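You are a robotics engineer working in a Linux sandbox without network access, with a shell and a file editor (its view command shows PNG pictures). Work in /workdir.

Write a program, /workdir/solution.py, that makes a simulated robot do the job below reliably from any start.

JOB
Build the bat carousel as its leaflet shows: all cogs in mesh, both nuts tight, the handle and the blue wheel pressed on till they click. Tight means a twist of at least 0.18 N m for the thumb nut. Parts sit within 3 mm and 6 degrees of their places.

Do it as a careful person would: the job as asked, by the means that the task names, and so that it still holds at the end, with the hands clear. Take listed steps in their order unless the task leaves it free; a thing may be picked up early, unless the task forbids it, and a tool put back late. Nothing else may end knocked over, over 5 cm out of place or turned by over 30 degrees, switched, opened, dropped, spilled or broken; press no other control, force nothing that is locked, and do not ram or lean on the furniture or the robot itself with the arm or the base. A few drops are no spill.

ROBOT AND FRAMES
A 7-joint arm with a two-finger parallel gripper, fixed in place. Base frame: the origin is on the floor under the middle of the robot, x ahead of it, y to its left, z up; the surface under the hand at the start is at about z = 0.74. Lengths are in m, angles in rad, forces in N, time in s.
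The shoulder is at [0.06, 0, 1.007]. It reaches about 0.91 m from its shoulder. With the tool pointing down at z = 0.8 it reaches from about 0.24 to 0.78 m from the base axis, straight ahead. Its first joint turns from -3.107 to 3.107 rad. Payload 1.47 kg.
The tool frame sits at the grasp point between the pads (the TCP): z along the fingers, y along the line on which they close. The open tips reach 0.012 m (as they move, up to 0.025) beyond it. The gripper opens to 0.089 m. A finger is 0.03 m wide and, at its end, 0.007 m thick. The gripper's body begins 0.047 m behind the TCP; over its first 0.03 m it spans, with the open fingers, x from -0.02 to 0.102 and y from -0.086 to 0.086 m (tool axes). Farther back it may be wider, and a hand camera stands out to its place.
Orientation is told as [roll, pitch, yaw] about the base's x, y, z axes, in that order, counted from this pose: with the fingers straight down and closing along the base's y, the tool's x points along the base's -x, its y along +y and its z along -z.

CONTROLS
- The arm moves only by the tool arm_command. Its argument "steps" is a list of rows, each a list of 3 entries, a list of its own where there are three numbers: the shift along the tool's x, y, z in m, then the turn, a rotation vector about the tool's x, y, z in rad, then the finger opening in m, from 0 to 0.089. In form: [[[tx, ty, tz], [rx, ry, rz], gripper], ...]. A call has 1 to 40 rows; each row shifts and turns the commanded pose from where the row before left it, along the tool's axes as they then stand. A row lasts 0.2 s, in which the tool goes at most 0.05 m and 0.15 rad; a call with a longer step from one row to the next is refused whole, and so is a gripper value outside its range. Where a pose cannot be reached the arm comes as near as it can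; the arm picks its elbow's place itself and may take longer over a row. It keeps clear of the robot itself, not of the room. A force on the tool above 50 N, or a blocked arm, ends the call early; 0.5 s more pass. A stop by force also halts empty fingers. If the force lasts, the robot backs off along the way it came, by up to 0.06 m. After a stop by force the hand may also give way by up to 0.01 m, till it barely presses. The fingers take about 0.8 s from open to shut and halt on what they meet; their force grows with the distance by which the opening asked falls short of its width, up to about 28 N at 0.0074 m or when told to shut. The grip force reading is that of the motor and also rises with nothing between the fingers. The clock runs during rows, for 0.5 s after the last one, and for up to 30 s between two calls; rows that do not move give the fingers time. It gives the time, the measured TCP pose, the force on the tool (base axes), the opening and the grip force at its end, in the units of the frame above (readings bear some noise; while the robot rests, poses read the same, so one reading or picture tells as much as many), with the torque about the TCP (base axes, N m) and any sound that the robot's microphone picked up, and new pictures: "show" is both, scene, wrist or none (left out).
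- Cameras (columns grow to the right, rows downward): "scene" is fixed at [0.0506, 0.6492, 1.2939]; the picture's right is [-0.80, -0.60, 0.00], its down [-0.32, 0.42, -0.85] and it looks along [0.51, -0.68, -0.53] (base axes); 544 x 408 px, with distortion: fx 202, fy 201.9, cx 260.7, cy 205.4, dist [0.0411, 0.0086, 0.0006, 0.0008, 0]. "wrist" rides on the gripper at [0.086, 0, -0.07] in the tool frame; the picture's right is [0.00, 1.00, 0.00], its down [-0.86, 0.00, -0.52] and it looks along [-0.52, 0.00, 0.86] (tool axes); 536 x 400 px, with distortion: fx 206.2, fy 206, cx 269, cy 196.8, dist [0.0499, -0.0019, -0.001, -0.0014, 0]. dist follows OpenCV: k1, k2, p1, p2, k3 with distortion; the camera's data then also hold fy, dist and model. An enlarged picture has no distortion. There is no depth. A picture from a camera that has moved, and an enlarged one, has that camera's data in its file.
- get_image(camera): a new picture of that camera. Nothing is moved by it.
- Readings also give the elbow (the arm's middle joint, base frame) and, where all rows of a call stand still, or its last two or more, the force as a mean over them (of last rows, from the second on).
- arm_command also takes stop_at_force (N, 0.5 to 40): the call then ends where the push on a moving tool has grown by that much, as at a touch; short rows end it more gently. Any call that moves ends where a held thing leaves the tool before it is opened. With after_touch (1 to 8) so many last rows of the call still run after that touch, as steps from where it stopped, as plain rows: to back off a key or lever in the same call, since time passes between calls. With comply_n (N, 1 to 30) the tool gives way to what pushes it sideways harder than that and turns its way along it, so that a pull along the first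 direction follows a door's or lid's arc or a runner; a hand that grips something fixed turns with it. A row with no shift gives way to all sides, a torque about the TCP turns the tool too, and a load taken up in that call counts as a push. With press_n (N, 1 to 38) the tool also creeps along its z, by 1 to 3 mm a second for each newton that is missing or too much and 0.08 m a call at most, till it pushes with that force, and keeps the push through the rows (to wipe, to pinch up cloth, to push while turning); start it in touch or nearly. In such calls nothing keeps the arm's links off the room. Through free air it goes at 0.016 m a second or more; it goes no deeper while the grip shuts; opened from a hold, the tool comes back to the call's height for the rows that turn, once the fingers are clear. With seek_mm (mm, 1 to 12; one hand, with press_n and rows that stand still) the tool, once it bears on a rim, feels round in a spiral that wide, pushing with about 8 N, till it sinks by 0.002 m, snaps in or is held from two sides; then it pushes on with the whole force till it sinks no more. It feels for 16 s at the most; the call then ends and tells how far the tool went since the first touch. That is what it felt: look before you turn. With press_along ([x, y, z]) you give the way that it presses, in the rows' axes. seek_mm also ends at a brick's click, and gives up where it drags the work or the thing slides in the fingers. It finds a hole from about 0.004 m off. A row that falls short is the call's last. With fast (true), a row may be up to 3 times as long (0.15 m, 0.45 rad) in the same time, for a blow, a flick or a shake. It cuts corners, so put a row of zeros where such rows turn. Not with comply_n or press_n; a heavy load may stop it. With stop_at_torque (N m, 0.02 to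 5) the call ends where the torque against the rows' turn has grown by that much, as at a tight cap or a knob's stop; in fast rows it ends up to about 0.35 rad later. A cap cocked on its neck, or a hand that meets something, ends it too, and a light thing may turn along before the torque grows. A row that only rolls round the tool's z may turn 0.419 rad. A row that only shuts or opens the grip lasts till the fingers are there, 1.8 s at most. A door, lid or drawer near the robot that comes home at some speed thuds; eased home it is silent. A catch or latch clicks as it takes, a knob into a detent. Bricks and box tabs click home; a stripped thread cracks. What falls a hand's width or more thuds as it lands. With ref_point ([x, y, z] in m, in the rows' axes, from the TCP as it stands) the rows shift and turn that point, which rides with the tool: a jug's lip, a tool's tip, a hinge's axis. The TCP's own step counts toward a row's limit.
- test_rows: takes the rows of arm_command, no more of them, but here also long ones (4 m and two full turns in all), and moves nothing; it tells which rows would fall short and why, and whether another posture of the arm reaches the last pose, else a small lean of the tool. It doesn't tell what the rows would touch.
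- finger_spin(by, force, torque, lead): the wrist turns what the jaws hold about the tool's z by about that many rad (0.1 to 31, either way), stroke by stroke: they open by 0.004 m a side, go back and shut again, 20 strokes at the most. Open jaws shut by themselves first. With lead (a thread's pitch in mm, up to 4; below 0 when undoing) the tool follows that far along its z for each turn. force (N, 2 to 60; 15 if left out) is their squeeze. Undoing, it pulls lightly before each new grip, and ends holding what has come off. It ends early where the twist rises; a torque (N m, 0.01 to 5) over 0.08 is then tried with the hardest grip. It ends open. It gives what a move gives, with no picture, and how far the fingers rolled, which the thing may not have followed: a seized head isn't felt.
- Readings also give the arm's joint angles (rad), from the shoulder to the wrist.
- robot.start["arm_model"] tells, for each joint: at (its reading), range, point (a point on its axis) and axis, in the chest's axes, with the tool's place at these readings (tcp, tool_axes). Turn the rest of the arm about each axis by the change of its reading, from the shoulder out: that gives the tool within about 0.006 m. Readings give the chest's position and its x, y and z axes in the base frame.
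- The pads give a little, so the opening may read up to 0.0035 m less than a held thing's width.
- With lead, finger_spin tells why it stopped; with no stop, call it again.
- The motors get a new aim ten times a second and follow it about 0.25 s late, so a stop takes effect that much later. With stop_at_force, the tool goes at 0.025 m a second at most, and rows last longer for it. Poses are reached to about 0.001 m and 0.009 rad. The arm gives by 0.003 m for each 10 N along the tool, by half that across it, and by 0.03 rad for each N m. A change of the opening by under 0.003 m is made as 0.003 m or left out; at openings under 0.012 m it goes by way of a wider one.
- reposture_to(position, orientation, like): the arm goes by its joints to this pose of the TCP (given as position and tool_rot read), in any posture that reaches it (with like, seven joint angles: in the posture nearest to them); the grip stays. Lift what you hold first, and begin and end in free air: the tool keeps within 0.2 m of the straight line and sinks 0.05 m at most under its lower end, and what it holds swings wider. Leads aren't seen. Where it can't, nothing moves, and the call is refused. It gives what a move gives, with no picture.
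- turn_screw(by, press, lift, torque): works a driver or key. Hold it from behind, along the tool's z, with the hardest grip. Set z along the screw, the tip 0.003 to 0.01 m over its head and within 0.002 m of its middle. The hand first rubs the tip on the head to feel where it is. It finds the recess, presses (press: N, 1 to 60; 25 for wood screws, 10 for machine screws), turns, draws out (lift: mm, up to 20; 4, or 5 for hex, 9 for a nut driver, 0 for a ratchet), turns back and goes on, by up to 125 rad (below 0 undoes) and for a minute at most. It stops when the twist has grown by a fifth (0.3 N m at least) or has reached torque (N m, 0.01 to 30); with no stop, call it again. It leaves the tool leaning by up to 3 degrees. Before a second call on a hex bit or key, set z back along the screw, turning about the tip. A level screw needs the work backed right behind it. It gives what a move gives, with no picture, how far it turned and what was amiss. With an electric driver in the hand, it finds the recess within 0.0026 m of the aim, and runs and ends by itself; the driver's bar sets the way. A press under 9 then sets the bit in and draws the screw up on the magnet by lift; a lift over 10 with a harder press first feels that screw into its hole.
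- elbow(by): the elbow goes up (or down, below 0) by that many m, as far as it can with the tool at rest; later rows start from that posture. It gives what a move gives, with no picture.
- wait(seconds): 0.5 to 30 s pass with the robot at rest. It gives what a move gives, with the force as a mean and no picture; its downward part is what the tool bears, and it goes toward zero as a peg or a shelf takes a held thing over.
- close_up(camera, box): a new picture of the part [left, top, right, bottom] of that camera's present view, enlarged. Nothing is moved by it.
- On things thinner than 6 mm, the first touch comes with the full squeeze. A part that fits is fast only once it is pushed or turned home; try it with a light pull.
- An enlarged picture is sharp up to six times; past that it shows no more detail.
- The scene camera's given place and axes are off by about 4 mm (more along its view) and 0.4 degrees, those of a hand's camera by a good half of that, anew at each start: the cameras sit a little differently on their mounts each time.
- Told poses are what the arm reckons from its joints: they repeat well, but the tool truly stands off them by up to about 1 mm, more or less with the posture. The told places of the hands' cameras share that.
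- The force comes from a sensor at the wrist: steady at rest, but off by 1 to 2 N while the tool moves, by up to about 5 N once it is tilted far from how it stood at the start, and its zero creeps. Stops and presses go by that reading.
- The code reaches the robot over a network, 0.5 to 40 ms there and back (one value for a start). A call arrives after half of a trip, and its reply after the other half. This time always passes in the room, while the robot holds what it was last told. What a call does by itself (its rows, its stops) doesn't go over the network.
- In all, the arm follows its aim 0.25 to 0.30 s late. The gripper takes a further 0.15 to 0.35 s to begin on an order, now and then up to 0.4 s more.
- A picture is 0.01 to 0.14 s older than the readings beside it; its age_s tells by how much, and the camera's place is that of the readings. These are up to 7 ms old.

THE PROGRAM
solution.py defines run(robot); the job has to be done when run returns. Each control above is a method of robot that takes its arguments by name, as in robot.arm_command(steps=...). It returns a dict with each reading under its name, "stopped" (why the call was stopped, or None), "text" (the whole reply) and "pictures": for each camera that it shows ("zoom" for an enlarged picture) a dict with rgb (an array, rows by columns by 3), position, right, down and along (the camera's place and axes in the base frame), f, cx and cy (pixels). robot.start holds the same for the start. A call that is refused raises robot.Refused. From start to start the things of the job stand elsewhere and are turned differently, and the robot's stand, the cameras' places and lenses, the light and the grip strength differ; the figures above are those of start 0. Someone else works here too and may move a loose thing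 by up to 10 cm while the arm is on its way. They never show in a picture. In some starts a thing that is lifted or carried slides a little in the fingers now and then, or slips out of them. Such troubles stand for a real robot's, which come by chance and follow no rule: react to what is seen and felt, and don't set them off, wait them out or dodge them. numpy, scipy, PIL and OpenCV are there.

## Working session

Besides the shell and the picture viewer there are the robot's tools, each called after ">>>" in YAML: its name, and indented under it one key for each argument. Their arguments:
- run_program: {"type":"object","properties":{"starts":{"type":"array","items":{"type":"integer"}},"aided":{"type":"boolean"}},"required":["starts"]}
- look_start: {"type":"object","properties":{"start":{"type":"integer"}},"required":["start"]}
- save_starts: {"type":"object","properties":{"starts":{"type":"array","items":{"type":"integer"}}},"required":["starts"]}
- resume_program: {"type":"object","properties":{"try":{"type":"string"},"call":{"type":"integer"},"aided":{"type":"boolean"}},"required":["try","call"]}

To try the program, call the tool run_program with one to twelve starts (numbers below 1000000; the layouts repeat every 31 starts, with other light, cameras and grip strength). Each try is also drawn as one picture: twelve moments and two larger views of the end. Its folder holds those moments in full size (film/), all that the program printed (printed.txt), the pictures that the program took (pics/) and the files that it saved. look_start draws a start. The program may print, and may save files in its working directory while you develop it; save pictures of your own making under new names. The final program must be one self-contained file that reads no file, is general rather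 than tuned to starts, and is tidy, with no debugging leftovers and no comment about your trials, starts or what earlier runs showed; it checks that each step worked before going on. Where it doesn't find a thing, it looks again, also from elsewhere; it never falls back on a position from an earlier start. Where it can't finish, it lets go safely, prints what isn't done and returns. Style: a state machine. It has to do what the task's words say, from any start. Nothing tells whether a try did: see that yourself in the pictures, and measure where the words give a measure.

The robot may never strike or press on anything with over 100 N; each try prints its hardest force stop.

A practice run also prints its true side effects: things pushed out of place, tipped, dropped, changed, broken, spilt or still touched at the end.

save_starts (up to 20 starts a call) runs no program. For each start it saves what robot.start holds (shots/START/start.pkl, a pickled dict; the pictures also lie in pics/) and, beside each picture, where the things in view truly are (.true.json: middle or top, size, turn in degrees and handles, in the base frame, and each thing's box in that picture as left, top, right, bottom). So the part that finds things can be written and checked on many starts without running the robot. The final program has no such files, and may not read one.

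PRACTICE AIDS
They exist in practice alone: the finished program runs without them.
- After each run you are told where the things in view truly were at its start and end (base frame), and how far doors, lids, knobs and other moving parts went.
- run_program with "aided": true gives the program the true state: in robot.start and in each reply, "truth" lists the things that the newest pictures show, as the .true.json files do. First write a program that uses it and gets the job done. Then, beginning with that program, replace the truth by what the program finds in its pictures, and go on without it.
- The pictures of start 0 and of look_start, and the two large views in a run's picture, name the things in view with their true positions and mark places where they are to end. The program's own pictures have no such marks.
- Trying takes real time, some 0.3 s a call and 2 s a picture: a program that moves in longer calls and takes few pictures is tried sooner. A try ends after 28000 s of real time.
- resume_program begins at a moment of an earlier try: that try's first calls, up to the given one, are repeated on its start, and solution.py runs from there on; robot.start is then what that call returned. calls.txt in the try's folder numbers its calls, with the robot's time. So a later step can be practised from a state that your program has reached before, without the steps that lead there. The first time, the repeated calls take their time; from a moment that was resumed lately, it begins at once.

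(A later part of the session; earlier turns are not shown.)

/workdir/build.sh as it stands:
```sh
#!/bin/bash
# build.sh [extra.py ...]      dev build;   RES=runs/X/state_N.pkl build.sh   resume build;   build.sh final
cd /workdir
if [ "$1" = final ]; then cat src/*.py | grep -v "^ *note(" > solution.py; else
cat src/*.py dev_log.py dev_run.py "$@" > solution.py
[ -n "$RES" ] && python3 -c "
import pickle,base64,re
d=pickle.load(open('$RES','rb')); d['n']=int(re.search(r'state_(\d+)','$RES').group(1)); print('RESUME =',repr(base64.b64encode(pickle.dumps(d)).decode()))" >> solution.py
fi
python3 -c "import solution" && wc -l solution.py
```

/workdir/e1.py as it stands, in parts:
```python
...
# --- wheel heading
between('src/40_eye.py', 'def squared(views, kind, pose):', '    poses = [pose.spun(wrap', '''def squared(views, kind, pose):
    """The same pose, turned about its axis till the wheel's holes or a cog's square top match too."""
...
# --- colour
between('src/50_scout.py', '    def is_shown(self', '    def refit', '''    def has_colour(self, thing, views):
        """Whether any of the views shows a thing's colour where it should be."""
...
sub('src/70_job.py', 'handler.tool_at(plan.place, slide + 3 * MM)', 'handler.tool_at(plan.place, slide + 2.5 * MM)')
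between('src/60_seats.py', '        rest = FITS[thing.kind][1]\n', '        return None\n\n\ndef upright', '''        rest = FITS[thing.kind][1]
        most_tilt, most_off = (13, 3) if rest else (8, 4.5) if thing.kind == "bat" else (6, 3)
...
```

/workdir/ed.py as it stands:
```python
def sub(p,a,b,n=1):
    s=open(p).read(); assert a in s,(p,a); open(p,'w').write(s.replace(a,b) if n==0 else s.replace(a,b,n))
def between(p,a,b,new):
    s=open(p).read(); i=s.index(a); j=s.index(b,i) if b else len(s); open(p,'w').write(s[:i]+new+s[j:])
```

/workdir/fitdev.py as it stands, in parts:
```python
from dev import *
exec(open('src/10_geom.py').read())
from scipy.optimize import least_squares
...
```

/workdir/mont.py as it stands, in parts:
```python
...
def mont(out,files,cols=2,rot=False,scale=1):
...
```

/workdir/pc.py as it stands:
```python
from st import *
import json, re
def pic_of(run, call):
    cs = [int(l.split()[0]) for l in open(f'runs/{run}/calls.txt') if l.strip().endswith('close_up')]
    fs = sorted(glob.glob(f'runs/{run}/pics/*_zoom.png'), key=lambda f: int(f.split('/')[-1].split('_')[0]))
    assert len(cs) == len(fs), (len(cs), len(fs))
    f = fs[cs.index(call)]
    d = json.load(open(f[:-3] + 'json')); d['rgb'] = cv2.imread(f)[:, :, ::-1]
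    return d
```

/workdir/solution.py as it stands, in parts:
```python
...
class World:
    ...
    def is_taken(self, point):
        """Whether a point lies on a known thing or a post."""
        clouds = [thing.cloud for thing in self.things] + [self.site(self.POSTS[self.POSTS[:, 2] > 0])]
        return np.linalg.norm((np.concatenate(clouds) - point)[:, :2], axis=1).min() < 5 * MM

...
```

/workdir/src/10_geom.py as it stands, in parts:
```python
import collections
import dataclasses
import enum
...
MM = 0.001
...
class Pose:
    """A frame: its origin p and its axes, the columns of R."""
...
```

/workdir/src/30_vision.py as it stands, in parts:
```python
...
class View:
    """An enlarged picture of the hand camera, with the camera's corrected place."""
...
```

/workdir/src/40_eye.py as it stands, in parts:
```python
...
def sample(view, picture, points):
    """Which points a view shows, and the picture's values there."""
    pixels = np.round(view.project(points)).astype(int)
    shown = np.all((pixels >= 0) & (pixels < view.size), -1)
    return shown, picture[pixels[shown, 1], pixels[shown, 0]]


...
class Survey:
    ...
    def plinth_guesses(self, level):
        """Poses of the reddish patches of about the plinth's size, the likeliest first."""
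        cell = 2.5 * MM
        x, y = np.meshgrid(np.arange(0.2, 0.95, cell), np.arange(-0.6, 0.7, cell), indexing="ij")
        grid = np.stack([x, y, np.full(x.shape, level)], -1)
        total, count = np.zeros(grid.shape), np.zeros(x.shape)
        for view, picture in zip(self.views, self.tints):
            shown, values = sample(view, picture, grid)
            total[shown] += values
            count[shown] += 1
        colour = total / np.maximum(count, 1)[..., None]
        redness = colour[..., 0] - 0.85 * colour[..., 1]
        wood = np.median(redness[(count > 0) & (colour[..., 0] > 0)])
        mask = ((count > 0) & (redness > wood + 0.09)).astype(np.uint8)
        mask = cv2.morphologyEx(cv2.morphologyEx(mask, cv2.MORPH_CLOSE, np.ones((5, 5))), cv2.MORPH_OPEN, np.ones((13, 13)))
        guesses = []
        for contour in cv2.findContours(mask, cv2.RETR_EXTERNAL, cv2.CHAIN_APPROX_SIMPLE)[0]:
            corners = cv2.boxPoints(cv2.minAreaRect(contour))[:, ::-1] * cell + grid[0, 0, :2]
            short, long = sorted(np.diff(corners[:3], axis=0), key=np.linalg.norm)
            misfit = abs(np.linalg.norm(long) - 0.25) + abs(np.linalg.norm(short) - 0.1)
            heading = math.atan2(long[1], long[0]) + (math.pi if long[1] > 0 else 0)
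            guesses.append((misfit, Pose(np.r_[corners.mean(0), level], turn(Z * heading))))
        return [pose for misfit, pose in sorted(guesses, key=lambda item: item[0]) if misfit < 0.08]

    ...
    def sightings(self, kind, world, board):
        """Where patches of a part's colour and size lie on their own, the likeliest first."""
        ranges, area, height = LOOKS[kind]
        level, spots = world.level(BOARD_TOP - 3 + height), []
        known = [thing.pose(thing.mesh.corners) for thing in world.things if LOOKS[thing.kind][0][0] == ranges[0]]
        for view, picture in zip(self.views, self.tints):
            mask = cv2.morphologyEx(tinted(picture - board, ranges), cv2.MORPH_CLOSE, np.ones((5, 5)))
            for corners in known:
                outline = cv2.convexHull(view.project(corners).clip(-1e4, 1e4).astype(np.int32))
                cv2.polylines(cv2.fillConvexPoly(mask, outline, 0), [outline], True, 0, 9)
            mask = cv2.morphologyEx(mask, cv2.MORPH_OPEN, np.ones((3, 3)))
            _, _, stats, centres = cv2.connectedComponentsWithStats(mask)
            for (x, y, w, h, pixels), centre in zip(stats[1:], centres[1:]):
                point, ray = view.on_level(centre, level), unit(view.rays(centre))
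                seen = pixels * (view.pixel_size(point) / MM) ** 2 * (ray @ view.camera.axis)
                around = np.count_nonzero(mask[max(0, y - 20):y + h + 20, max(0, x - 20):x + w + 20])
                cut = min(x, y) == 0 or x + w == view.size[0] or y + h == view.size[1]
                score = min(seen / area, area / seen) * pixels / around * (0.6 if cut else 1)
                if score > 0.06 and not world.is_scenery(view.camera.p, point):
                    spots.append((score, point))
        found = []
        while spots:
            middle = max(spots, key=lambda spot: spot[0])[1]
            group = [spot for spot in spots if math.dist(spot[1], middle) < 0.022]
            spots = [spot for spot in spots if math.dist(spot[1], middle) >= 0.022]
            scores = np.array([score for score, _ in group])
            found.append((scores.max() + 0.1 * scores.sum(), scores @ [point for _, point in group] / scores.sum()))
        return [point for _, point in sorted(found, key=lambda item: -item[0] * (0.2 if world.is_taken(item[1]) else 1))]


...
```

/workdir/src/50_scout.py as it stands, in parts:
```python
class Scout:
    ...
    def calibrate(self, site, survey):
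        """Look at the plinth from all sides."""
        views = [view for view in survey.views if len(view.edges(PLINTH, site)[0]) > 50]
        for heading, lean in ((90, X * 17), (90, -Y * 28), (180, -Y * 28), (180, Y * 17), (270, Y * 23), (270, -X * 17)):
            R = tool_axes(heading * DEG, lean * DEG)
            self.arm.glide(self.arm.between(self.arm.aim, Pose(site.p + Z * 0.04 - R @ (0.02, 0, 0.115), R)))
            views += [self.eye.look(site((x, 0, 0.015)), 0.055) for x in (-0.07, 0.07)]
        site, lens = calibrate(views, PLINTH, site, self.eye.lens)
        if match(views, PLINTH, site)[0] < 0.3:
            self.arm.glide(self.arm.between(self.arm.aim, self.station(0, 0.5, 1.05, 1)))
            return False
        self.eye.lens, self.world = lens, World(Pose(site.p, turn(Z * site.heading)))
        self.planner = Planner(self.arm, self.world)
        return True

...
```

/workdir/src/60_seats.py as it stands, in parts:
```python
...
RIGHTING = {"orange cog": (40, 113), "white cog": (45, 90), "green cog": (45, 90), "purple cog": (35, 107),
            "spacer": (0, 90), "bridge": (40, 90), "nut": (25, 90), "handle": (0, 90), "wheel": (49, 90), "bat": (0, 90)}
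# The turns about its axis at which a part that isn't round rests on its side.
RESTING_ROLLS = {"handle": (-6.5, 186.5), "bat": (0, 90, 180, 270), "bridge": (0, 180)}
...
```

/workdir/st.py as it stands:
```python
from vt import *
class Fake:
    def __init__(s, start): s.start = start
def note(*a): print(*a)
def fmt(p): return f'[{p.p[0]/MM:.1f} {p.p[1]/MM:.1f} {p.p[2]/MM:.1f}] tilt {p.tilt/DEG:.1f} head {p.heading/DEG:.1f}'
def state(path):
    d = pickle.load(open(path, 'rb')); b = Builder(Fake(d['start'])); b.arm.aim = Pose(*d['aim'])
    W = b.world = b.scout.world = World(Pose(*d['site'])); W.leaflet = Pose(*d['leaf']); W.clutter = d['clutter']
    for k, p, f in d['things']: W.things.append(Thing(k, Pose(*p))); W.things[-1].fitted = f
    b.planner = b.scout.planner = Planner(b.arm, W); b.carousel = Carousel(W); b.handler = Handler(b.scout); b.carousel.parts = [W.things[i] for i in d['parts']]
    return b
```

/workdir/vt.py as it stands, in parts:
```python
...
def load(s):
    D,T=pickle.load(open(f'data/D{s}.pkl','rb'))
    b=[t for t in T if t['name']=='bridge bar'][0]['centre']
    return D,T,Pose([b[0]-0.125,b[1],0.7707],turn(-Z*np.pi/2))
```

```bash
cd /workdir; cat x_leaf.py | head -30; head -c 1500 shots/5/pics/000_scene.true.json; ls shots/5 shots/5/pics; ls v | head -50
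```

```text
def run(robot):
    robot=Logged(robot); arm=Arm(robot); D=[]
    def snap(tag,box):
        r=robot.close_up(camera='wrist',box=box); D.append(dict(tag=tag,pic=r['pictures']['zoom'],truth=r.get('truth')))
        v=View(D[-1]['pic'],Pose()); robot.note(tag,'aim err',((v.tool.p-arm.aim.p)/MM).round(2),(turn_of(v.tool.R@arm.aim.R.T)/DEG).round(2),'read err',((v.tool.p-arm.pose.p)/MM).round(2)); arm.stands_at(v.tool)
    def station(b,r,z,h):
        return Pose([0.06+r*math.cos(b),r*math.sin(b),z],tool_axes(b+h))
    first=True
    for b in (-50,-28,-6,16,38,60):
        T=station(b*DEG+0.02,0.52,1.05,np.pi/2)
        if first: arm.reposture(T); first=False
        arm.glide(arm.between(arm.aim,T))
        snap('tile',[30,5,298,205]); snap('tile',[238,5,506,205])
    for y in (0.3,0.05,-0.2):
        arm.glide(arm.between(arm.aim,Pose([0.55,y,1.02],tool_axes(np.pi,-Y*0.95))))
        snap('leaf',[0,0,536,400])
    pickle.dump(D,open('D.pkl','wb'))
{"time_s": 0.0, "things": [{"name": "orange cog", "centre": [0.671, 0.285, 0.779], "size": [0.053, 0.053, 0.06], "yaw": -29.0, "tilt": 0, "foot_top_z": [0.749, 0.809], "box": [223, 252, 231, 263]}, {"name": "white cog", "centre": [0.559, 0.139, 0.76], "size": [0.035, 0.034, 0.022], "yaw": -46.0, "tilt": 0, "foot_top_z": [0.749, 0.771], "box": [222, 275, 229, 281]}, {"name": "green cog", "centre": [0.478, 0.344, 0.751], "size": [0.047, 0.047, 0.022], "yaw": 156.0, "tilt": 0, "foot_top_z": [0.74, 0.762], "box": [189, 267, 198, 273]}, {"name": "purple cog", "centre": [0.66, 0.17, 0.779], "size": [0.041, 0.041, 0.06], "yaw": 34.0, "tilt": 0, "foot_top_z": [0.749, 0.809], "box": [234, 259, 241, 270]}, {"name": "spacer pillar", "centre": [0.761, -0.063, 0.761], "size": [0.018, 0.018, 0.025], "yaw": 19.0, "tilt": 0, "foot_top_z":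 [0.749, 0.774], "box": [277, 275, 280, 281]}, {"name": "bridge bar", "centre": [0.668, -0.03, 0.763], "size": [0.24, 0.022, 0.008], "yaw": -90.0, "tilt": 0, "foot_top_z": [0.759, 0.767], "box": [245, 271, 281, 297]}, {"name": "flying bat", "centre": [0.693, -0.19, 0.772], "size": [0.034, 0.006, 0.046], "yaw": -90.0, "tilt": 0, "foot_top_z": [0.749, 0.795], "box": [287, 290, 293, 298]}, {"name": "flying bat", "centre": [0.693, -0.256, 0.772], "size": [0.034, 0.006, 0.046], "yaw": -90.0, "tilt": 0, "foot_top_z": [0.749, 0.795], "box": [299, 298, 305, 306]}, {"name": "flying bat", "centre": [0.693, -0.322, 0.772], "size": [0.034, 0.006, 0.046], "yaw": -90.0, "shots/5:
pics
start.pkl

shots/5/pics:
000_scene.json
000_scene.png
000_scene.true.json
000_wrist.json
000_wrist.png
000_wrist.true.json
a.png
b.png
c.png
cases.png
m.png
```

>>> look_start:
  start: 117

```text
time_s: 0.0
position: [0.411, -0.2127, 1.0295]
tool_rot: [0.0, 0.0, 0.0]
force: [0.0, 0.0, 0.0]
wrist_torque: [0.0, 0.0, 0.0]
finger_gap: 0.0889
grip_force: 0.0
joint angles: [-0.661, -0.23, 0.105, 2.103, 0.026, 1.269, 2.574]
elbow: [0.0511, 0.0141, 1.3042]
chest position: [0.0, -0.0, 1.007]
chest axes: [[1.0, 0.0004, 0.0], [-0.0004, 1.0, 0.0], [0.0, 0.0, 1.0]]
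pictures: runs/035_start117/pics/000_scene.png, runs/035_start117/pics/000_wrist.png
```

View /workdir/runs/035_start117/pics/000_wrist.png

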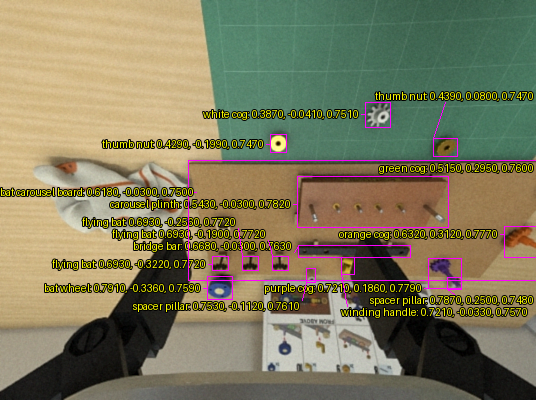

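```bash
cd /workdir; cat > t_leaf2.py <<'E'
from pc import *
out=[]
for run in sorted(glob.glob('runs/032_start*')+glob.glob('runs/030_start*')):
    run=run[5:]
    sp=sorted(glob.glob(f'runs/{run}/state_*.pkl'))[0]; d=pickle.load(open(sp,'rb')); leaf=Pose(*d['leaf']); lens=Pose(*d['lens'])
    x,y=np.meshgrid(np.arange(-212,212,1.1),np.arange(303,0,-1.1)); P=leaf(np.stack([x,y,0*x],-1)*MM)
    im=np.zeros(x.shape+(3,),np.uint8)
    fs=sorted(glob.glob(f'runs/{run}/pics/*_zoom.png'), key=lambda f:int(f.split('/')[-1].split('_')[0]))[:14]
    for f in fs:
        dd=json.load(open(f[:-3]+'json')); dd['rgb']=cv2.imread(f)[:,:,::-1]; v=View(dd,lens)
        s,val=sample(v,v.rgb,P); im[s]=val[:,::-1]
    cv2.putText(im,run[4:],(3,14),0,.5,(0,0,255),1); out.append(im[100:])
mont('v/a.png',out,4)
E
python3 t_leaf2.py
```

```text
(no output)
```

View /workdir/v/a.png

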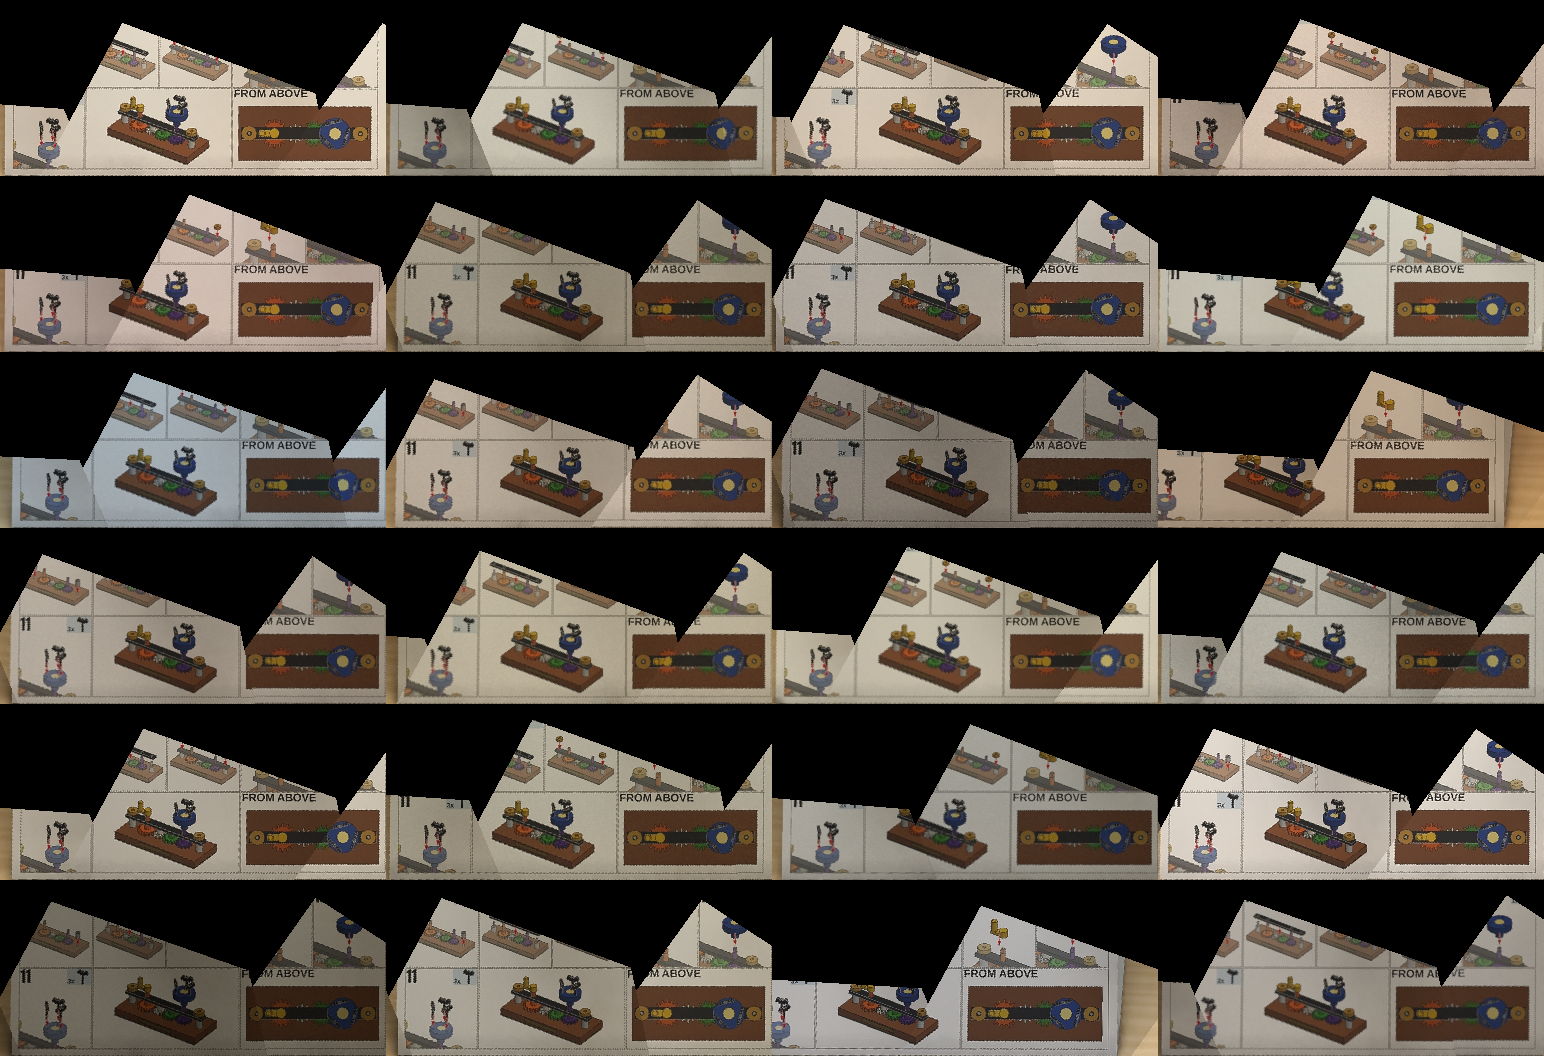

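```bash
cd /workdir; python3 - <<'E'
from ed import *
sub('src/10_geom.py','import collections\n','''"""Build the bat carousel as its leaflet shows.

The hand camera surveys the table, and finds the plinth and the parts by fitting their edges in enlarged
pictures. A state machine (Builder) then takes the leaflet's steps in order: it picks a part, sets it upright
first if need be, puts it on by touch, tightens it or presses it home, and looks whether it sits right.
"""
import collections
''')
sub('src/40_eye.py','''        mask = cv2.morphologyEx(cv2.morphologyEx(mask, cv2.MORPH_CLOSE, np.ones((5, 5))), cv2.MORPH_OPEN, np.ones((13, 13)))
''','''        mask = cv2.morphologyEx(mask, cv2.MORPH_CLOSE, np.ones((5, 5)))
        mask = cv2.morphologyEx(mask, cv2.MORPH_OPEN, np.ones((13, 13)))
''')
sub('src/40_eye.py','''        return [point for _, point in sorted(found, key=lambda item: -item[0] * (0.2 if world.is_taken(item[1]) else 1))]
''','''        found.sort(key=lambda item: -item[0] * (0.2 if world.is_taken(item[1]) else 1))
        return [point for _, point in found]
''')
sub('src/50_scout.py','''        for heading, lean in ((90, X * 17), (90, -Y * 28), (180, -Y * 28), (180, Y * 17), (270, Y * 23), (270, -X * 17)):
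''','''        stances = (90, X * 17), (90, -Y * 28), (180, -Y * 28), (180, Y * 17), (270, Y * 23), (270, -X * 17)
        for heading, lean in stances:
''')
sub('src/60_seats.py','''            "spacer": (0, 90), "bridge": (40, 90), "nut": (25, 90), "handle": (0, 90), "wheel": (49, 90), "bat": (0, 90)}''','''            "spacer": (0, 90), "bridge": (40, 90), "nut": (25, 90),
            "handle": (0, 90), "wheel": (49, 90), "bat": (0, 90)}''')
E
./build.sh final; awk 'length>120 {print FILENAME":"FNR": "length}' solution.py; cp solution.py final_v1.py
```

```text
2152 solution.py
```

>>> run_program:
  starts: [200,201,202,203,204,205,206,207,208,209,210,211]

```text
start 200: the program ran to its end; ended at 1260 s after 446 calls; force stops 0; side effects: none; picture: runs/036_start200/film.png
truly, at the start (base frame, m): orange cog middle [0.752, 0.254, 0.779], turned 137.0 degrees; white cog middle [0.351, -0.032, 0.751], turned 33.0 degrees; green cog middle [0.472, 0.311, 0.757], turned -146.0 degrees; purple cog middle [0.719, 0.16, 0.779], turned 102.0 degrees; spacer pillar middle [0.631, 0.28, 0.761], turned 94.0 degrees; spacer pillar middle [0.754, -0.071, 0.761], turned -95.0 degrees; bridge bar middle [0.668, -0.03, 0.763], turned -90.0 degrees; flying bat middle [0.693, -0.19, 0.772], turned -90.0 degrees; flying bat middle [0.693, -0.256, 0.772], turned -90.0 degrees; flying bat middle [0.693, -0.322, 0.772], turned -90.0 degrees; thumb nut middle [0.421, -0.101, 0.747], turned 84.0 degrees; thumb nut middle [0.444, 0.007, 0.747], turned 62.0 degrees; winding handle middle [0.712, -0.101, 0.757], turned 104.0 degrees; bat wheel middle [0.574, -0.306, 0.768], turned 110.0 degrees; carousel plinth middle [0.543, -0.03, 0.782], turned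 -90.0 degrees; bat carousel board middle [0.618, -0.03, 0.75], turned -90.0 degrees
truly, at the end (base frame, m): orange cog middle [0.544, 0.028, 0.802], turned 88.0 degrees; white cog middle [0.543, -0.011, 0.783], turned 70.0 degrees; green cog middle [0.544, -0.047, 0.783], turned 171.0 degrees; purple cog middle [0.544, -0.087, 0.802], turned 69.0 degrees; bridge bar middle [0.543, -0.03, 0.8], turned -90.0 degrees; flying bat middle [0.547, -0.108, 0.871], turned 10.0 degrees; flying bat middle [0.56, -0.073, 0.871], turned -52.0 degrees; flying bat middle [0.524, -0.079, 0.871], turned 70.0 degrees; thumb nut middle [0.543, 0.076, 0.811], turned 112.0 degrees; thumb nut middle [0.544, -0.134, 0.811], turned 37.0 degrees; winding handle middle [0.533, 0.028, 0.837], turned -2.0 degrees; bat wheel middle [0.544, -0.087, 0.841], turned 69.0 degrees; carousel plinth middle [0.543, -0.029, 0.782], turned -90.0 degrees; bat carousel board middle [0.618, -0.03, 0.75], turned -90.0 degrees; bat carousel leaflet middle [0.893, -0.054, 0.873], turned -89.0 degrees
The carousel is built.

start 201: the program ran to its end; ended at 1382 s after 505 calls; force stops 0; side effects: none; picture: runs/036_start201/film.png
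truly, at the start (base frame, m): orange cog middle [0.595, 0.3, 0.779], turned -45.0 degrees; white cog middle [0.417, 0.181, 0.751], turned 19.0 degrees; green cog middle [0.358, 0.382, 0.751], turned 151.0 degrees; purple cog middle [0.738, 0.195, 0.779], turned -162.0 degrees; spacer pillar middle [0.623, 0.145, 0.761], turned 145.0 degrees; bridge bar middle [0.668, 0.07, 0.763], turned -90.0 degrees; flying bat middle [0.693, -0.09, 0.772], turned -90.0 degrees; flying bat middle [0.693, -0.156, 0.772], turned -90.0 degrees; flying bat middle [0.693, -0.222, 0.772], turned -90.0 degrees; thumb nut middle [0.411, 0.093, 0.747], turned -25.0 degrees; thumb nut middle [0.504, -0.137, 0.756], turned 84.0 degrees; winding handle middle [0.75, -0.014, 0.757], turned 151.0 degrees; bat wheel middle [0.634, -0.204, 0.768], turned -70.0 degrees; carousel plinth middle [0.543, 0.07, 0.782], turned -90.0 degrees; bat carousel board middle [0.618, 0.07, 0.75], turned -90.0 degrees
truly, at the end (base frame, m): orange cog middle [0.54, 0.123, 0.802], turned -90.0 degrees; white cog middle [0.54, 0.083, 0.783], turned -38.0 degrees; green cog middle [0.541, 0.047, 0.783], turned 97.0 degrees; purple cog middle [0.541, 0.008, 0.802], turned -176.0 degrees; bridge bar middle [0.541, 0.065, 0.8], turned -90.0 degrees; flying bat middle [0.532, -0.012, 0.871], turned -25.0 degrees; flying bat middle [0.529, 0.025, 0.871], turned 36.0 degrees; flying bat middle [0.562, 0.009, 0.871], turned -86.0 degrees; thumb nut middle [0.541, -0.04, 0.811], turned -61.0 degrees; thumb nut middle [0.539, 0.17, 0.811], turned 66.0 degrees; winding handle middle [0.55, 0.123, 0.837], turned 180.0 degrees; bat wheel middle [0.541, 0.008, 0.841], turned -85.0 degrees; carousel plinth middle [0.54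, 0.065, 0.782], turned -90.0 degrees; bat carousel board middle [0.615, 0.066, 0.75], turned -90.0 degrees; bat carousel leaflet middle [0.9, 0.009, 0.873], turned -91.0 degrees
set_down: stopped in row 8: the held thing left the tool; the commanded pose is now the measured one
The carousel is built.

start 202: the program ran to its end; ended at 1388 s after 493 calls; force stops 0; side effects: none; picture: runs/036_start202/film.png
truly, at the start (base frame, m): orange cog middle [0.612, 0.376, 0.779], turned 105.0 degrees; white cog middle [0.4, 0.104, 0.751], turned 129.0 degrees; green cog middle [0.525, 0.417, 0.756], turned 118.0 degrees; purple cog middle [0.746, 0.229, 0.779], turned 151.0 degrees; spacer pillar middle [0.721, 0.333, 0.761], turned -89.0 degrees; spacer pillar middle [0.755, 0.13, 0.761], turned 151.0 degrees; bridge bar middle [0.668, 0.07, 0.763], turned -90.0 degrees; flying bat middle [0.693, -0.09, 0.772], turned -90.0 degrees; flying bat middle [0.693, -0.156, 0.772], turned -90.0 degrees; flying bat middle [0.693, -0.222, 0.772], turned -90.0 degrees; thumb nut middle [0.554, -0.103, 0.756], turned 151.0 degrees; thumb nut middle [0.388, 0.029, 0.747], turned -133.0 degrees; winding handle middle [0.747, -0.032, 0.757], turned -27.0 degrees; bat wheel middle [0.76, -0.253, 0.768], turned -137.0 degrees; carousel plinth middle [0.543, 0.07, 0.782], turned -90.0 degrees; bat carousel board middle [0.618, 0.07, 0.75], turned -90.0 degrees
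truly, at the end (base frame, m): orange cog middle [0.543, 0.128, 0.802], turned 90.0 degrees; white cog middle [0.542, 0.089, 0.783], turned 37.0 degrees; green cog middle [0.543, 0.052, 0.783], turned 166.0 degrees; purple cog middle [0.543, 0.013, 0.802], turned 136.0 degrees; bridge bar middle [0.543, 0.07, 0.8], turned -90.0 degrees; flying bat middle [0.548, 0.034, 0.871], turned -13.0 degrees; flying bat middle [0.558, -0.002, 0.871], turned 47.0 degrees; flying bat middle [0.522, 0.007, 0.871], turned -74.0 degrees; thumb nut middle [0.542, 0.175, 0.811], turned -172.0 degrees; thumb nut middle [0.543, -0.035, 0.811], turned -153.0 degrees; winding handle middle [0.533, 0.128, 0.837], turned 0.0 degrees; bat wheel middle [0.543, 0.013, 0.841], turned -134.0 degrees; carousel plinth middle [0.542, 0.07, 0.782], turned -90.0 degrees; bat carousel board middle [0.618, 0.07, 0.75], turned -90.0 degrees; bat carousel leaflet middle [0.895, 0.055, 0.873], turned -90.0 degrees
pick: the fingers missed the white cog
The carousel is built.

start 203: the program ran to its end; ended at 1336 s after 516 calls; force stops 0; side effects: none; picture: runs/036_start203/film.png
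truly, at the start (base frame, m): orange cog middle [0.78, 0.277, 0.777], turned -28.0 degrees; white cog middle [0.424, 0.015, 0.751], turned 121.0 degrees; green cog middle [0.537, 0.288, 0.76], turned 100.0 degrees; purple cog middle [0.707, 0.134, 0.779], turned 91.0 degrees; spacer pillar middle [0.69, 0.25, 0.761], turned 31.0 degrees; spacer pillar middle [0.658, 0.183, 0.761], turned -95.0 degrees; bridge bar middle [0.668, -0.03, 0.763], turned -90.0 degrees; flying bat middle [0.693, -0.19, 0.772], turned -90.0 degrees; flying bat middle [0.693, -0.256, 0.772], turned -90.0 degrees; flying bat middle [0.693, -0.322, 0.772], turned -90.0 degrees; thumb nut middle [0.405, -0.075, 0.747], turned 13.0 degrees; thumb nut middle [0.473, -0.276, 0.756], turned -29.0 degrees; winding handle middle [0.731, 0.083, 0.757], turned -89.0 degrees; bat wheel middle [0.624, -0.308, 0.768], turned 75.0 degrees; carousel plinth middle [0.543, -0.03, 0.782], turned -90.0 degrees; bat carousel board middle [0.618, -0.03, 0.75], turned -90.0 degrees
truly, at the end (base frame, m): orange cog middle [0.543, 0.028, 0.802], turned 3.0 degrees; white cog middle [0.543, -0.012, 0.783], turned 143.0 degrees; green cog middle [0.543, -0.048, 0.783], turned -16.0 degrees; purple cog middle [0.543, -0.087, 0.802], turned 79.0 degrees; spacer pillar middle [0.543, 0.075, 0.783], turned 77.0 degrees; spacer pillar middle [0.543, -0.134, 0.783], turned -158.0 degrees; bridge bar middle [0.543, -0.029, 0.8], turned -90.0 degrees; flying bat middle [0.55, -0.108, 0.871], turned 19.0 degrees; flying bat middle [0.557, -0.071, 0.871], turned -41.0 degrees; flying bat middle [0.522, -0.083, 0.871], turned 79.0 degrees; thumb nut middle [0.543, -0.135, 0.811], turned -20.0 degrees; thumb nut middle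 [0.543, 0.075, 0.811], turned 18.0 degrees; winding handle middle [0.543, 0.038, 0.837], turned -87.0 degrees; bat wheel middle [0.543, -0.087, 0.841], turned 79.0 degrees; carousel plinth middle [0.543, -0.03, 0.782], turned -90.0 degrees; bat carousel board middle [0.617, -0.03, 0.75], turned -90.0 degrees
put_on: the bat doesn't go onto its seat
The carousel is built.

start 204: the program ran to its end; ended at 1279 s after 453 calls; force stops 0; side effects: none; picture: runs/036_start204/film.png
truly, at the start (base frame, m): orange cog middle [0.681, 0.295, 0.779], turned 56.0 degrees; white cog middle [0.553, 0.134, 0.76], turned 37.0 degrees; green cog middle [0.459, 0.275, 0.757], turned -88.0 degrees; purple cog middle [0.698, 0.151, 0.779], turned 53.0 degrees; spacer pillar middle [0.758, 0.21, 0.761], turned -138.0 degrees; spacer pillar middle [0.745, 0.031, 0.761], turned -122.0 degrees; bridge bar middle [0.668, -0.03, 0.763], turned -90.0 degrees; flying bat middle [0.693, -0.19, 0.772], turned -90.0 degrees; flying bat middle [0.693, -0.256, 0.772], turned -90.0 degrees; flying bat middle [0.693, -0.322, 0.772], turned -90.0 degrees; thumb nut middle [0.412, 0.077, 0.747], turned 164.0 degrees; thumb nut middle [0.405, -0.221, 0.747], turned -13.0 degrees; winding handle middle [0.744, -0.109, 0.757], turned 76.0 degrees; bat wheel middle [0.598, -0.31, 0.768], turned -90.0 degrees
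truly, at the end (base frame, m): orange cog middle [0.544, 0.027, 0.802], turned -3.0 degrees; white cog middle [0.543, -0.012, 0.783], turned 2.0 degrees; green cog middle [0.544, -0.048, 0.783], turned -114.0 degrees; purple cog middle [0.543, -0.088, 0.802], turned 41.0 degrees; spacer pillar middle [0.544, 0.075, 0.783], turned -97.0 degrees; spacer pillar middle [0.543, -0.135, 0.783], turned 160.0 degrees; bridge bar middle [0.543, -0.03, 0.8], turned -90.0 degrees; flying bat middle [0.55, -0.067, 0.871], turned -19.0 degrees; flying bat middle [0.557, -0.104, 0.871], turned 41.0 degrees; flying bat middle [0.522, -0.092, 0.871], turned -79.0 degrees; thumb nut middle [0.543, -0.135, 0.811], turned 111.0 degrees; thumb nut middle [0.543, 0.075, 0.811], turned 19.0 degrees; winding handle middle [0.533, 0.028, 0.837], turned -3.0 degrees; bat wheel middle [0.543, -0.088, 0.841], turned -139.0 degrees; carousel plinth middle [0.543, -0.03, 0.782], turned -90.0 degrees; bat carousel board middle [0.618, -0.03, 0.75], turned -90.0 degrees
The carousel is built.

start 205: the program ran to its end; ended at 1444 s after 547 calls; force stops 0; side effects: none; picture: runs/036_start205/film.png
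truly, at the start (base frame, m): orange cog middle [0.62, 0.397, 0.779], turned -111.0 degrees; white cog middle [0.469, 0.258, 0.76], turned -149.0 degrees; green cog middle [0.564, 0.486, 0.751], turned 122.0 degrees; purple cog middle [0.61, 0.282, 0.779], turned -61.0 degrees; spacer pillar middle [0.697, 0.356, 0.761], turned -150.0 degrees; spacer pillar middle [0.756, 0.208, 0.761], turned 60.0 degrees; bridge bar middle [0.668, 0.07, 0.763], turned -90.0 degrees; flying bat middle [0.693, -0.09, 0.772], turned -90.0 degrees; flying bat middle [0.693, -0.156, 0.772], turned -90.0 degrees; flying bat middle [0.693, -0.222, 0.772], turned -90.0 degrees; thumb nut middle [0.417, -0.112, 0.747], turned 136.0 degrees; thumb nut middle [0.457, -0.009, 0.749], turned 127.0 degrees; winding handle middle [0.618, -0.107, 0.757], turned 108.0 degrees; bat wheel middle [0.598, -0.21, 0.768], turned -90.0 degrees; tea towel middle [0.548, -0.403, 0.76], its own corners [[0.541, -0.535, 0.741], [0.607, -0.421, 0.742], [0.491, -0.298, 0.741], [0.521, -0.487, 0.759]], 23% lying open
truly, at the end (base frame, m): orange cog middle [0.543, 0.128, 0.802], turned -179.0 degrees; white cog middle [0.543, 0.089, 0.783], turned -144.0 degrees; green cog middle [0.543, 0.052, 0.783], turned 168.0 degrees; purple cog middle [0.544, 0.013, 0.802], turned -77.0 degrees; spacer pillar middle [0.543, 0.175, 0.783], turned 172.0 degrees; bridge bar middle [0.544, 0.07, 0.8], turned -90.0 degrees; flying bat middle [0.548, -0.008, 0.871], turned 13.0 degrees; flying bat middle [0.559, 0.027, 0.871], turned -48.0 degrees; flying bat middle [0.523, 0.019, 0.871], turned 73.0 degrees; thumb nut middle [0.543, 0.175, 0.811], turned 156.0 degrees; thumb nut middle [0.543, -0.035, 0.811], turned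 140.0 degrees; winding handle middle [0.533, 0.128, 0.837], turned 1.0 degrees; bat wheel middle [0.544, 0.013, 0.841], turned -167.0 degrees; carousel plinth middle [0.543, 0.07, 0.782], turned -90.0 degrees; bat carousel board middle [0.618, 0.07, 0.75], turned -90.0 degrees; bat carousel leaflet middle [0.892, 0.072, 0.873], turned -91.0 degrees
put_on: stopped in row 6: the held thing left the tool; the commanded pose is now the measured one
put_on: stopped in row 12: the held thing left the tool; the commanded pose is now the measured one
pick: the bat has slipped out
set_down: stopped in row 11: the held thing left the tool; the commanded pose is now the measured one
The carousel is built.

start 206: the program ran to its end; ended at 1401 s after 502 calls; force stops 0; side effects: none; picture: runs/036_start206/film.png
truly, at the start (base frame, m): orange cog middle [0.642, 0.304, 0.779], turned -94.0 degrees; white cog middle [0.477, 0.277, 0.76], turned -131.0 degrees; green cog middle [0.474, 0.357, 0.758], turned -30.0 degrees; purple cog middle [0.608, 0.21, 0.779], turned -21.0 degrees; spacer pillar middle [0.699, 0.302, 0.761], turned 77.0 degrees; spacer pillar middle [0.736, -0.127, 0.761], turned -105.0 degrees; bridge bar middle [0.668, 0.02, 0.763], turned -90.0 degrees; flying bat middle [0.693, -0.14, 0.772], turned -90.0 degrees; flying bat middle [0.693, -0.206, 0.772], turned -90.0 degrees; flying bat middle [0.693, -0.272, 0.772], turned -90.0 degrees; thumb nut middle [0.384, -0.087, 0.747], turned 7.0 degrees; thumb nut middle [0.41, -0.011, 0.747], turned -3.0 degrees; winding handle middle [0.708, 0.026, 0.757], turned -53.0 degrees; bat wheel middle [0.598, -0.26, 0.768], turned -90.0 degrees; carousel plinth middle [0.543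, 0.02, 0.782], turned -90.0 degrees; bat carousel board middle [0.618, 0.02, 0.75], turned -90.0 degrees
truly, at the end (base frame, m): orange cog middle [0.543, 0.078, 0.802], turned -90.0 degrees; white cog middle [0.543, 0.039, 0.783], turned 177.0 degrees; green cog middle [0.544, 0.003, 0.783], turned -57.0 degrees; purple cog middle [0.544, -0.037, 0.802], turned -54.0 degrees; spacer pillar middle [0.544, -0.084, 0.783], turned -53.0 degrees; bridge bar middle [0.543, 0.02, 0.8], turned 90.0 degrees; flying bat middle [0.552, -0.018, 0.871], turned -23.0 degrees; flying bat middle [0.556, -0.055, 0.871], turned 37.0 degrees; flying bat middle [0.522, -0.04, 0.871], turned -83.0 degrees; thumb nut middle [0.543, -0.085, 0.811], turned -15.0 degrees; thumb nut middle [0.543, 0.125, 0.811], turned -20.0 degrees; winding handle middle [0.543, 0.088, 0.837], turned -90.0 degrees; bat wheel middle [0.544, -0.037, 0.841], turned -144.0 degrees; carousel plinth middle [0.543, 0.02, 0.782], turned -90.0 degrees; bat carousel board middle [0.618, 0.02, 0.75], turned -90.0 degrees; bat carousel leaflet middle [0.897, 0.004, 0.873], turned -91.0 degrees
put_on: the spacer sits badly in the fingers
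put_on: the spacer sits badly in the fingers
The carousel is built.

start 207: the program ran to its end; ended at 1432 s after 518 calls; force stops 0; side effects: none; picture: runs/036_start207/film.png
truly, at the start (base frame, m): orange cog middle [0.69, 0.386, 0.779], turned 161.0 degrees; white cog middle [0.429, 0.169, 0.751], turned -174.0 degrees; green cog middle [0.541, 0.381, 0.76], turned -146.0 degrees; purple cog middle [0.641, 0.227, 0.779], turned 174.0 degrees; spacer pillar middle [0.762, 0.313, 0.761], turned -134.0 degrees; spacer pillar middle [0.73, 0.233, 0.761], turned 141.0 degrees; bridge bar middle [0.668, 0.07, 0.763], turned -90.0 degrees; flying bat middle [0.693, -0.09, 0.772], turned -90.0 degrees; flying bat middle [0.693, -0.156, 0.772], turned -90.0 degrees; flying bat middle [0.693, -0.222, 0.772], turned -90.0 degrees; thumb nut middle [0.394, 0.058, 0.747], turned -12.0 degrees; thumb nut middle [0.521, -0.086, 0.756], turned -75.0 degrees; winding handle middle [0.711, -0.02, 0.757], turned -72.0 degrees; bat wheel middle [0.572, -0.178, 0.768], turned -18.0 degrees; tea towel middle [0.548, -0.403, 0.76], its own corners [[0.541, -0.535, 0.741], [0.607, -0.421, 0.742], [0.491, -0.298, 0.741], [0.521, -0.487, 0.759]], 23% lying open
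truly, at the end (base frame, m): orange cog middle [0.544, 0.128, 0.802], turned 179.0 degrees; white cog middle [0.544, 0.089, 0.783], turned 105.0 degrees; green cog middle [0.544, 0.052, 0.783], turned 94.0 degrees; purple cog middle [0.544, 0.013, 0.802], turned 157.0 degrees; bridge bar middle [0.544, 0.07, 0.8], turned 90.0 degrees; flying bat middle [0.553, 0.032, 0.871], turned -22.0 degrees; flying bat middle [0.523, 0.01, 0.871], turned -82.0 degrees; flying bat middle [0.557, -0.005, 0.871], turned 38.0 degrees; thumb nut middle [0.544, -0.035, 0.811], turned -34.0 degrees; thumb nut middle [0.544, 0.175, 0.811], turned 19.0 degrees; winding handle middle [0.534, 0.128, 0.837], turned -1.0 degrees; bat wheel middle [0.544, 0.013, 0.841], turned -23.0 degrees; carousel plinth middle [0.544, 0.07, 0.782], turned -90.0 degrees; bat carousel board middle [0.618, 0.07, 0.75], turned -90.0 degrees; bat carousel leaflet middle [0.881, 0.074, 0.873], turned -90.0 degrees
pick: the bridge has slipped out
put_on: stopped in row 11: the held thing left the tool; the commanded pose is now the measured one
The carousel is built.

start 208: the program ran to its end; ended at 1410 s after 514 calls; force stops 0; side effects: none; picture: runs/036_start208/film.png
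truly, at the start (base frame, m): orange cog middle [0.703, 0.466, 0.776], turned 145.0 degrees; white cog middle [0.472, 0.298, 0.76], turned 33.0 degrees; green cog middle [0.526, 0.444, 0.76], turned 152.0 degrees; purple cog middle [0.737, 0.179, 0.779], turned 142.0 degrees; spacer pillar middle [0.606, 0.472, 0.748], turned -4.0 degrees; spacer pillar middle [0.733, 0.259, 0.761], turned 127.0 degrees; bridge bar middle [0.668, 0.12, 0.763], turned -90.0 degrees; flying bat middle [0.693, -0.04, 0.772], turned -90.0 degrees; flying bat middle [0.693, -0.106, 0.772], turned -90.0 degrees; flying bat middle [0.693, -0.172, 0.772], turned -90.0 degrees; thumb nut middle [0.469, -0.099, 0.756], turned 58.0 degrees; thumb nut middle [0.527, -0.166, 0.756], turned -91.0 degrees; winding handle middle [0.732, 0.086, 0.757], turned -130.0 degrees; bat wheel middle [0.749, -0.18, 0.768], turned 24.0 degrees; carousel plinth middle [0.543, 0.12, 0.782], turned -90.0 degrees; bat carousel board middle [0.618, 0.12, 0.75], turned -90.0 degrees
truly, at the end (base frame, m): orange cog middle [0.544, 0.178, 0.802], turned 176.0 degrees; white cog middle [0.543, 0.138, 0.783], turned 36.0 degrees; green cog middle [0.544, 0.101, 0.783], turned 116.0 degrees; purple cog middle [0.543, 0.062, 0.802], turned 103.0 degrees; spacer pillar middle [0.544, 0.015, 0.783], turned 78.0 degrees; bridge bar middle [0.544, 0.12, 0.8], turned -90.0 degrees; flying bat middle [0.537, 0.083, 0.871], turned 13.0 degrees; flying bat middle [0.528, 0.048, 0.871], turned -48.0 degrees; flying bat middle [0.563, 0.055, 0.871], turned 72.0 degrees; thumb nut middle [0.543, 0.015, 0.811], turned 61.0 degrees; thumb nut middle [0.544, 0.225, 0.811], turned -54.0 degrees; winding handle middle [0.545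, 0.188, 0.837], turned -95.0 degrees; bat wheel middle [0.543, 0.062, 0.841], turned 13.0 degrees; carousel plinth middle [0.543, 0.12, 0.782], turned -90.0 degrees; bat carousel board middle [0.618, 0.12, 0.75], turned -90.0 degrees; bat carousel leaflet middle [0.884, 0.126, 0.873], turned -89.0 degrees
put_on: stopped in row 7: the held thing left the tool; the commanded pose is now the measured one
The carousel is built.

start 209: the program ran to its end; ended at 1228 s after 425 calls; force stops 0; side effects: none; picture: runs/036_start209/film.png
truly, at the start (base frame, m): orange cog middle [0.736, 0.311, 0.777], turned -99.0 degrees; white cog middle [0.42, 0.062, 0.751], turned 131.0 degrees; green cog middle [0.419, 0.349, 0.751], turned 57.0 degrees; purple cog middle [0.749, 0.128, 0.779], turned -34.0 degrees; spacer pillar middle [0.665, 0.249, 0.761], turned -56.0 degrees; spacer pillar middle [0.765, -0.012, 0.761], turned 35.0 degrees; bridge bar middle [0.668, -0.03, 0.763], turned -90.0 degrees; flying bat middle [0.693, -0.19, 0.772], turned -90.0 degrees; flying bat middle [0.693, -0.256, 0.772], turned -90.0 degrees; flying bat middle [0.693, -0.322, 0.772], turned -90.0 degrees; thumb nut middle [0.469, -0.291, 0.756], turned -41.0 degrees; thumb nut middle [0.403, -0.042, 0.747], turned -124.0 degrees; winding handle middle [0.645, -0.241, 0.757], turned 23.0 degrees; bat wheel middle [0.566, -0.296, 0.768], turned 98.0 degrees; carousel plinth middle [0.543, -0.03, 0.782], turned -90.0 degrees
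truly, at the end (base frame, m): orange cog middle [0.543, 0.028, 0.802], turned -90.0 degrees; white cog middle [0.543, -0.011, 0.783], turned 72.0 degrees; green cog middle [0.543, -0.048, 0.783], turned 14.0 degrees; purple cog middle [0.543, -0.087, 0.802], turned -77.0 degrees; bridge bar middle [0.543, -0.029, 0.8], turned -90.0 degrees; flying bat middle [0.549, -0.066, 0.871], turned -17.0 degrees; flying bat middle [0.557, -0.103, 0.871], turned 43.0 degrees; flying bat middle [0.522, -0.092, 0.871], turned -77.0 degrees; thumb nut middle [0.543, 0.076, 0.811], turned -21.0 degrees; thumb nut middle [0.543, -0.134, 0.811], turned -145.0 degrees; winding handle middle [0.533, 0.028, 0.837], turned 0.0 degrees; bat wheel middle [0.543, -0.087, 0.841], turned 103.0 degrees; carousel plinth middle [0.543, -0.029, 0.782], turned -90.0 degrees; bat carousel board middle [0.618, -0.03, 0.75], turned -90.0 degrees; bat carousel leaflet middle [0.896, -0.027, 0.873], turned -90.0 degrees
The carousel is built.

start 210: the program ran to its end; ended at 1381 s after 475 calls; force stops 0; side effects: none; picture: runs/036_start210/film.png
truly, at the start (base frame, m): orange cog middle [0.632, 0.312, 0.777], turned -14.0 degrees; white cog middle [0.387, -0.041, 0.751], turned 47.0 degrees; green cog middle [0.515, 0.295, 0.76], turned 125.0 degrees; purple cog middle [0.721, 0.186, 0.779], turned -66.0 degrees; spacer pillar middle [0.787, 0.25, 0.748], turned 90.0 degrees; spacer pillar middle [0.753, -0.112, 0.761], turned 170.0 degrees; bridge bar middle [0.668, -0.03, 0.763], turned -90.0 degrees; flying bat middle [0.693, -0.19, 0.772], turned -90.0 degrees; flying bat middle [0.693, -0.256, 0.772], turned -90.0 degrees; flying bat middle [0.693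, -0.322, 0.772], turned -90.0 degrees; thumb nut middle [0.439, 0.08, 0.747], turned 52.0 degrees; thumb nut middle [0.429, -0.199, 0.747], turned 73.0 degrees; winding handle middle [0.721, -0.033, 0.757], turned -22.0 degrees; bat wheel middle [0.791, -0.336, 0.759], turned 164.0 degrees
truly, at the end (base frame, m): orange cog middle [0.544, 0.029, 0.802], turned -2.0 degrees; white cog middle [0.544, -0.01, 0.783], turned 71.0 degrees; green cog middle [0.543, -0.047, 0.783], turned 13.0 degrees; purple cog middle [0.543, -0.086, 0.802], turned -77.0 degrees; bridge bar middle [0.543, -0.029, 0.8], turned -90.0 degrees; flying bat middle [0.55, -0.066, 0.871], turned -17.0 degrees; flying bat middle [0.558, -0.102, 0.871], turned 42.0 degrees; flying bat middle [0.522, -0.089, 0.871], turned -78.0 degrees; thumb nut middle [0.543, -0.133, 0.811], turned 22.0 degrees; thumb nut middle [0.544, 0.077, 0.811], turned 111.0 degrees; winding handle middle [0.544, 0.039, 0.837], turned -92.0 degrees; bat wheel middle [0.543, -0.086, 0.841], turned 102.0 degrees; carousel plinth middle [0.543, -0.028, 0.782], turned -90.0 degrees; bat carousel board middle [0.618, -0.029, 0.75], turned -90.0 degrees; bat carousel leaflet middle [0.893, -0.018, 0.873], turned -91.0 degrees
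pick: the fingers met something on their way to the spacer
pick: the fingers met something on their way to the spacer
The carousel is built.

start 211: the program ran to its end; ended at 1540 s after 547 calls; force stops 0; side effects: none; picture: runs/036_start211/film.png
truly, at the start (base frame, m): orange cog middle [0.66, 0.487, 0.779], turned 103.0 degrees; white cog middle [0.398, 0.213, 0.751], turned -55.0 degrees; green cog middle [0.459, 0.442, 0.758], turned -145.0 degrees; purple cog middle [0.618, 0.383, 0.779], turned 115.0 degrees; spacer pillar middle [0.743, 0.487, 0.761], turned 167.0 degrees; spacer pillar middle [0.708, 0.113, 0.761], turned -133.0 degrees; bridge bar middle [0.668, 0.17, 0.763], turned -90.0 degrees; flying bat middle [0.693, 0.01, 0.772], turned -90.0 degrees; flying bat middle [0.693, -0.056, 0.772], turned -90.0 degrees; flying bat middle [0.693, -0.122, 0.772], turned -90.0 degrees; thumb nut middle [0.459, 0.134, 0.751], turned -86.0 degrees; thumb nut middle [0.473, -0.11, 0.756], turned 52.0 degrees; winding handle middle [0.597, -0.005, 0.757], turned 116.0 degrees; bat wheel middle [0.746, -0.152, 0.768], turned 173.0 degrees; tea towel middle [0.548, -0.303, 0.76], its own corners [[0.541, -0.435, 0.741], [0.607, -0.321, 0.742], [0.491, -0.198, 0.741], [0.52, -0.387, 0.759]], 23% lying open; carousel plinth middle [0.543, 0.17, 0.782], turned -90.0 degrees
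truly, at the end (base frame, m): orange cog middle [0.542, 0.229, 0.802], turned 90.0 degrees; white cog middle [0.542, 0.189, 0.783], turned -35.0 degrees; green cog middle [0.541, 0.153, 0.783], turned -115.0 degrees; purple cog middle [0.542, 0.114, 0.802], turned 78.0 degrees; bridge bar middle [0.542, 0.171, 0.8], turned -90.0 degrees; flying bat middle [0.538, 0.093, 0.871], turned 168.0 degrees; flying bat middle [0.526, 0.128, 0.871], turned 49.0 degrees; flying bat middle [0.562, 0.12, 0.871], turned -72.0 degrees; thumb nut middle [0.542, 0.276, 0.811], turned -54.0 degrees; thumb nut middle [0.542, 0.066, 0.811], turned 62.0 degrees; winding handle middle [0.532, 0.229, 0.837], turned 0.0 degrees; bat wheel middle [0.542, 0.114, 0.841], turned 168.0 degrees; carousel plinth middle [0.542, 0.171, 0.782], turned -90.0 degrees; bat carousel board middle [0.617, 0.171, 0.75], turned -90.0 degrees; bat carousel leaflet middle [0.888, 0.159, 0.873], turned -89.0 degrees
put_on: the nut has slipped out
The carousel is built.
```

```bash
cd /workdir; cmp solution.py final_v1.py && echo same; ls runs/036_start203 runs/036_start203/film
cp -r src src_v1; python3 -c "
import cv2; print(cv2.imread('runs/036_start203/film.png').shape)"
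```

```text
same
runs/036_start203:
calls.txt
film
film.png
pics
printed.txt
solution.py

runs/036_start203/film:
00_0s.png
01_39s.png
02_71s.png
03_123s.png
04_161s.png
05_255s.png
06_325s.png
07_456s.png
08_656s.png
09_1020s.png
10_1192s.png
11_1336s.png
(1000, 1280, 3)
```

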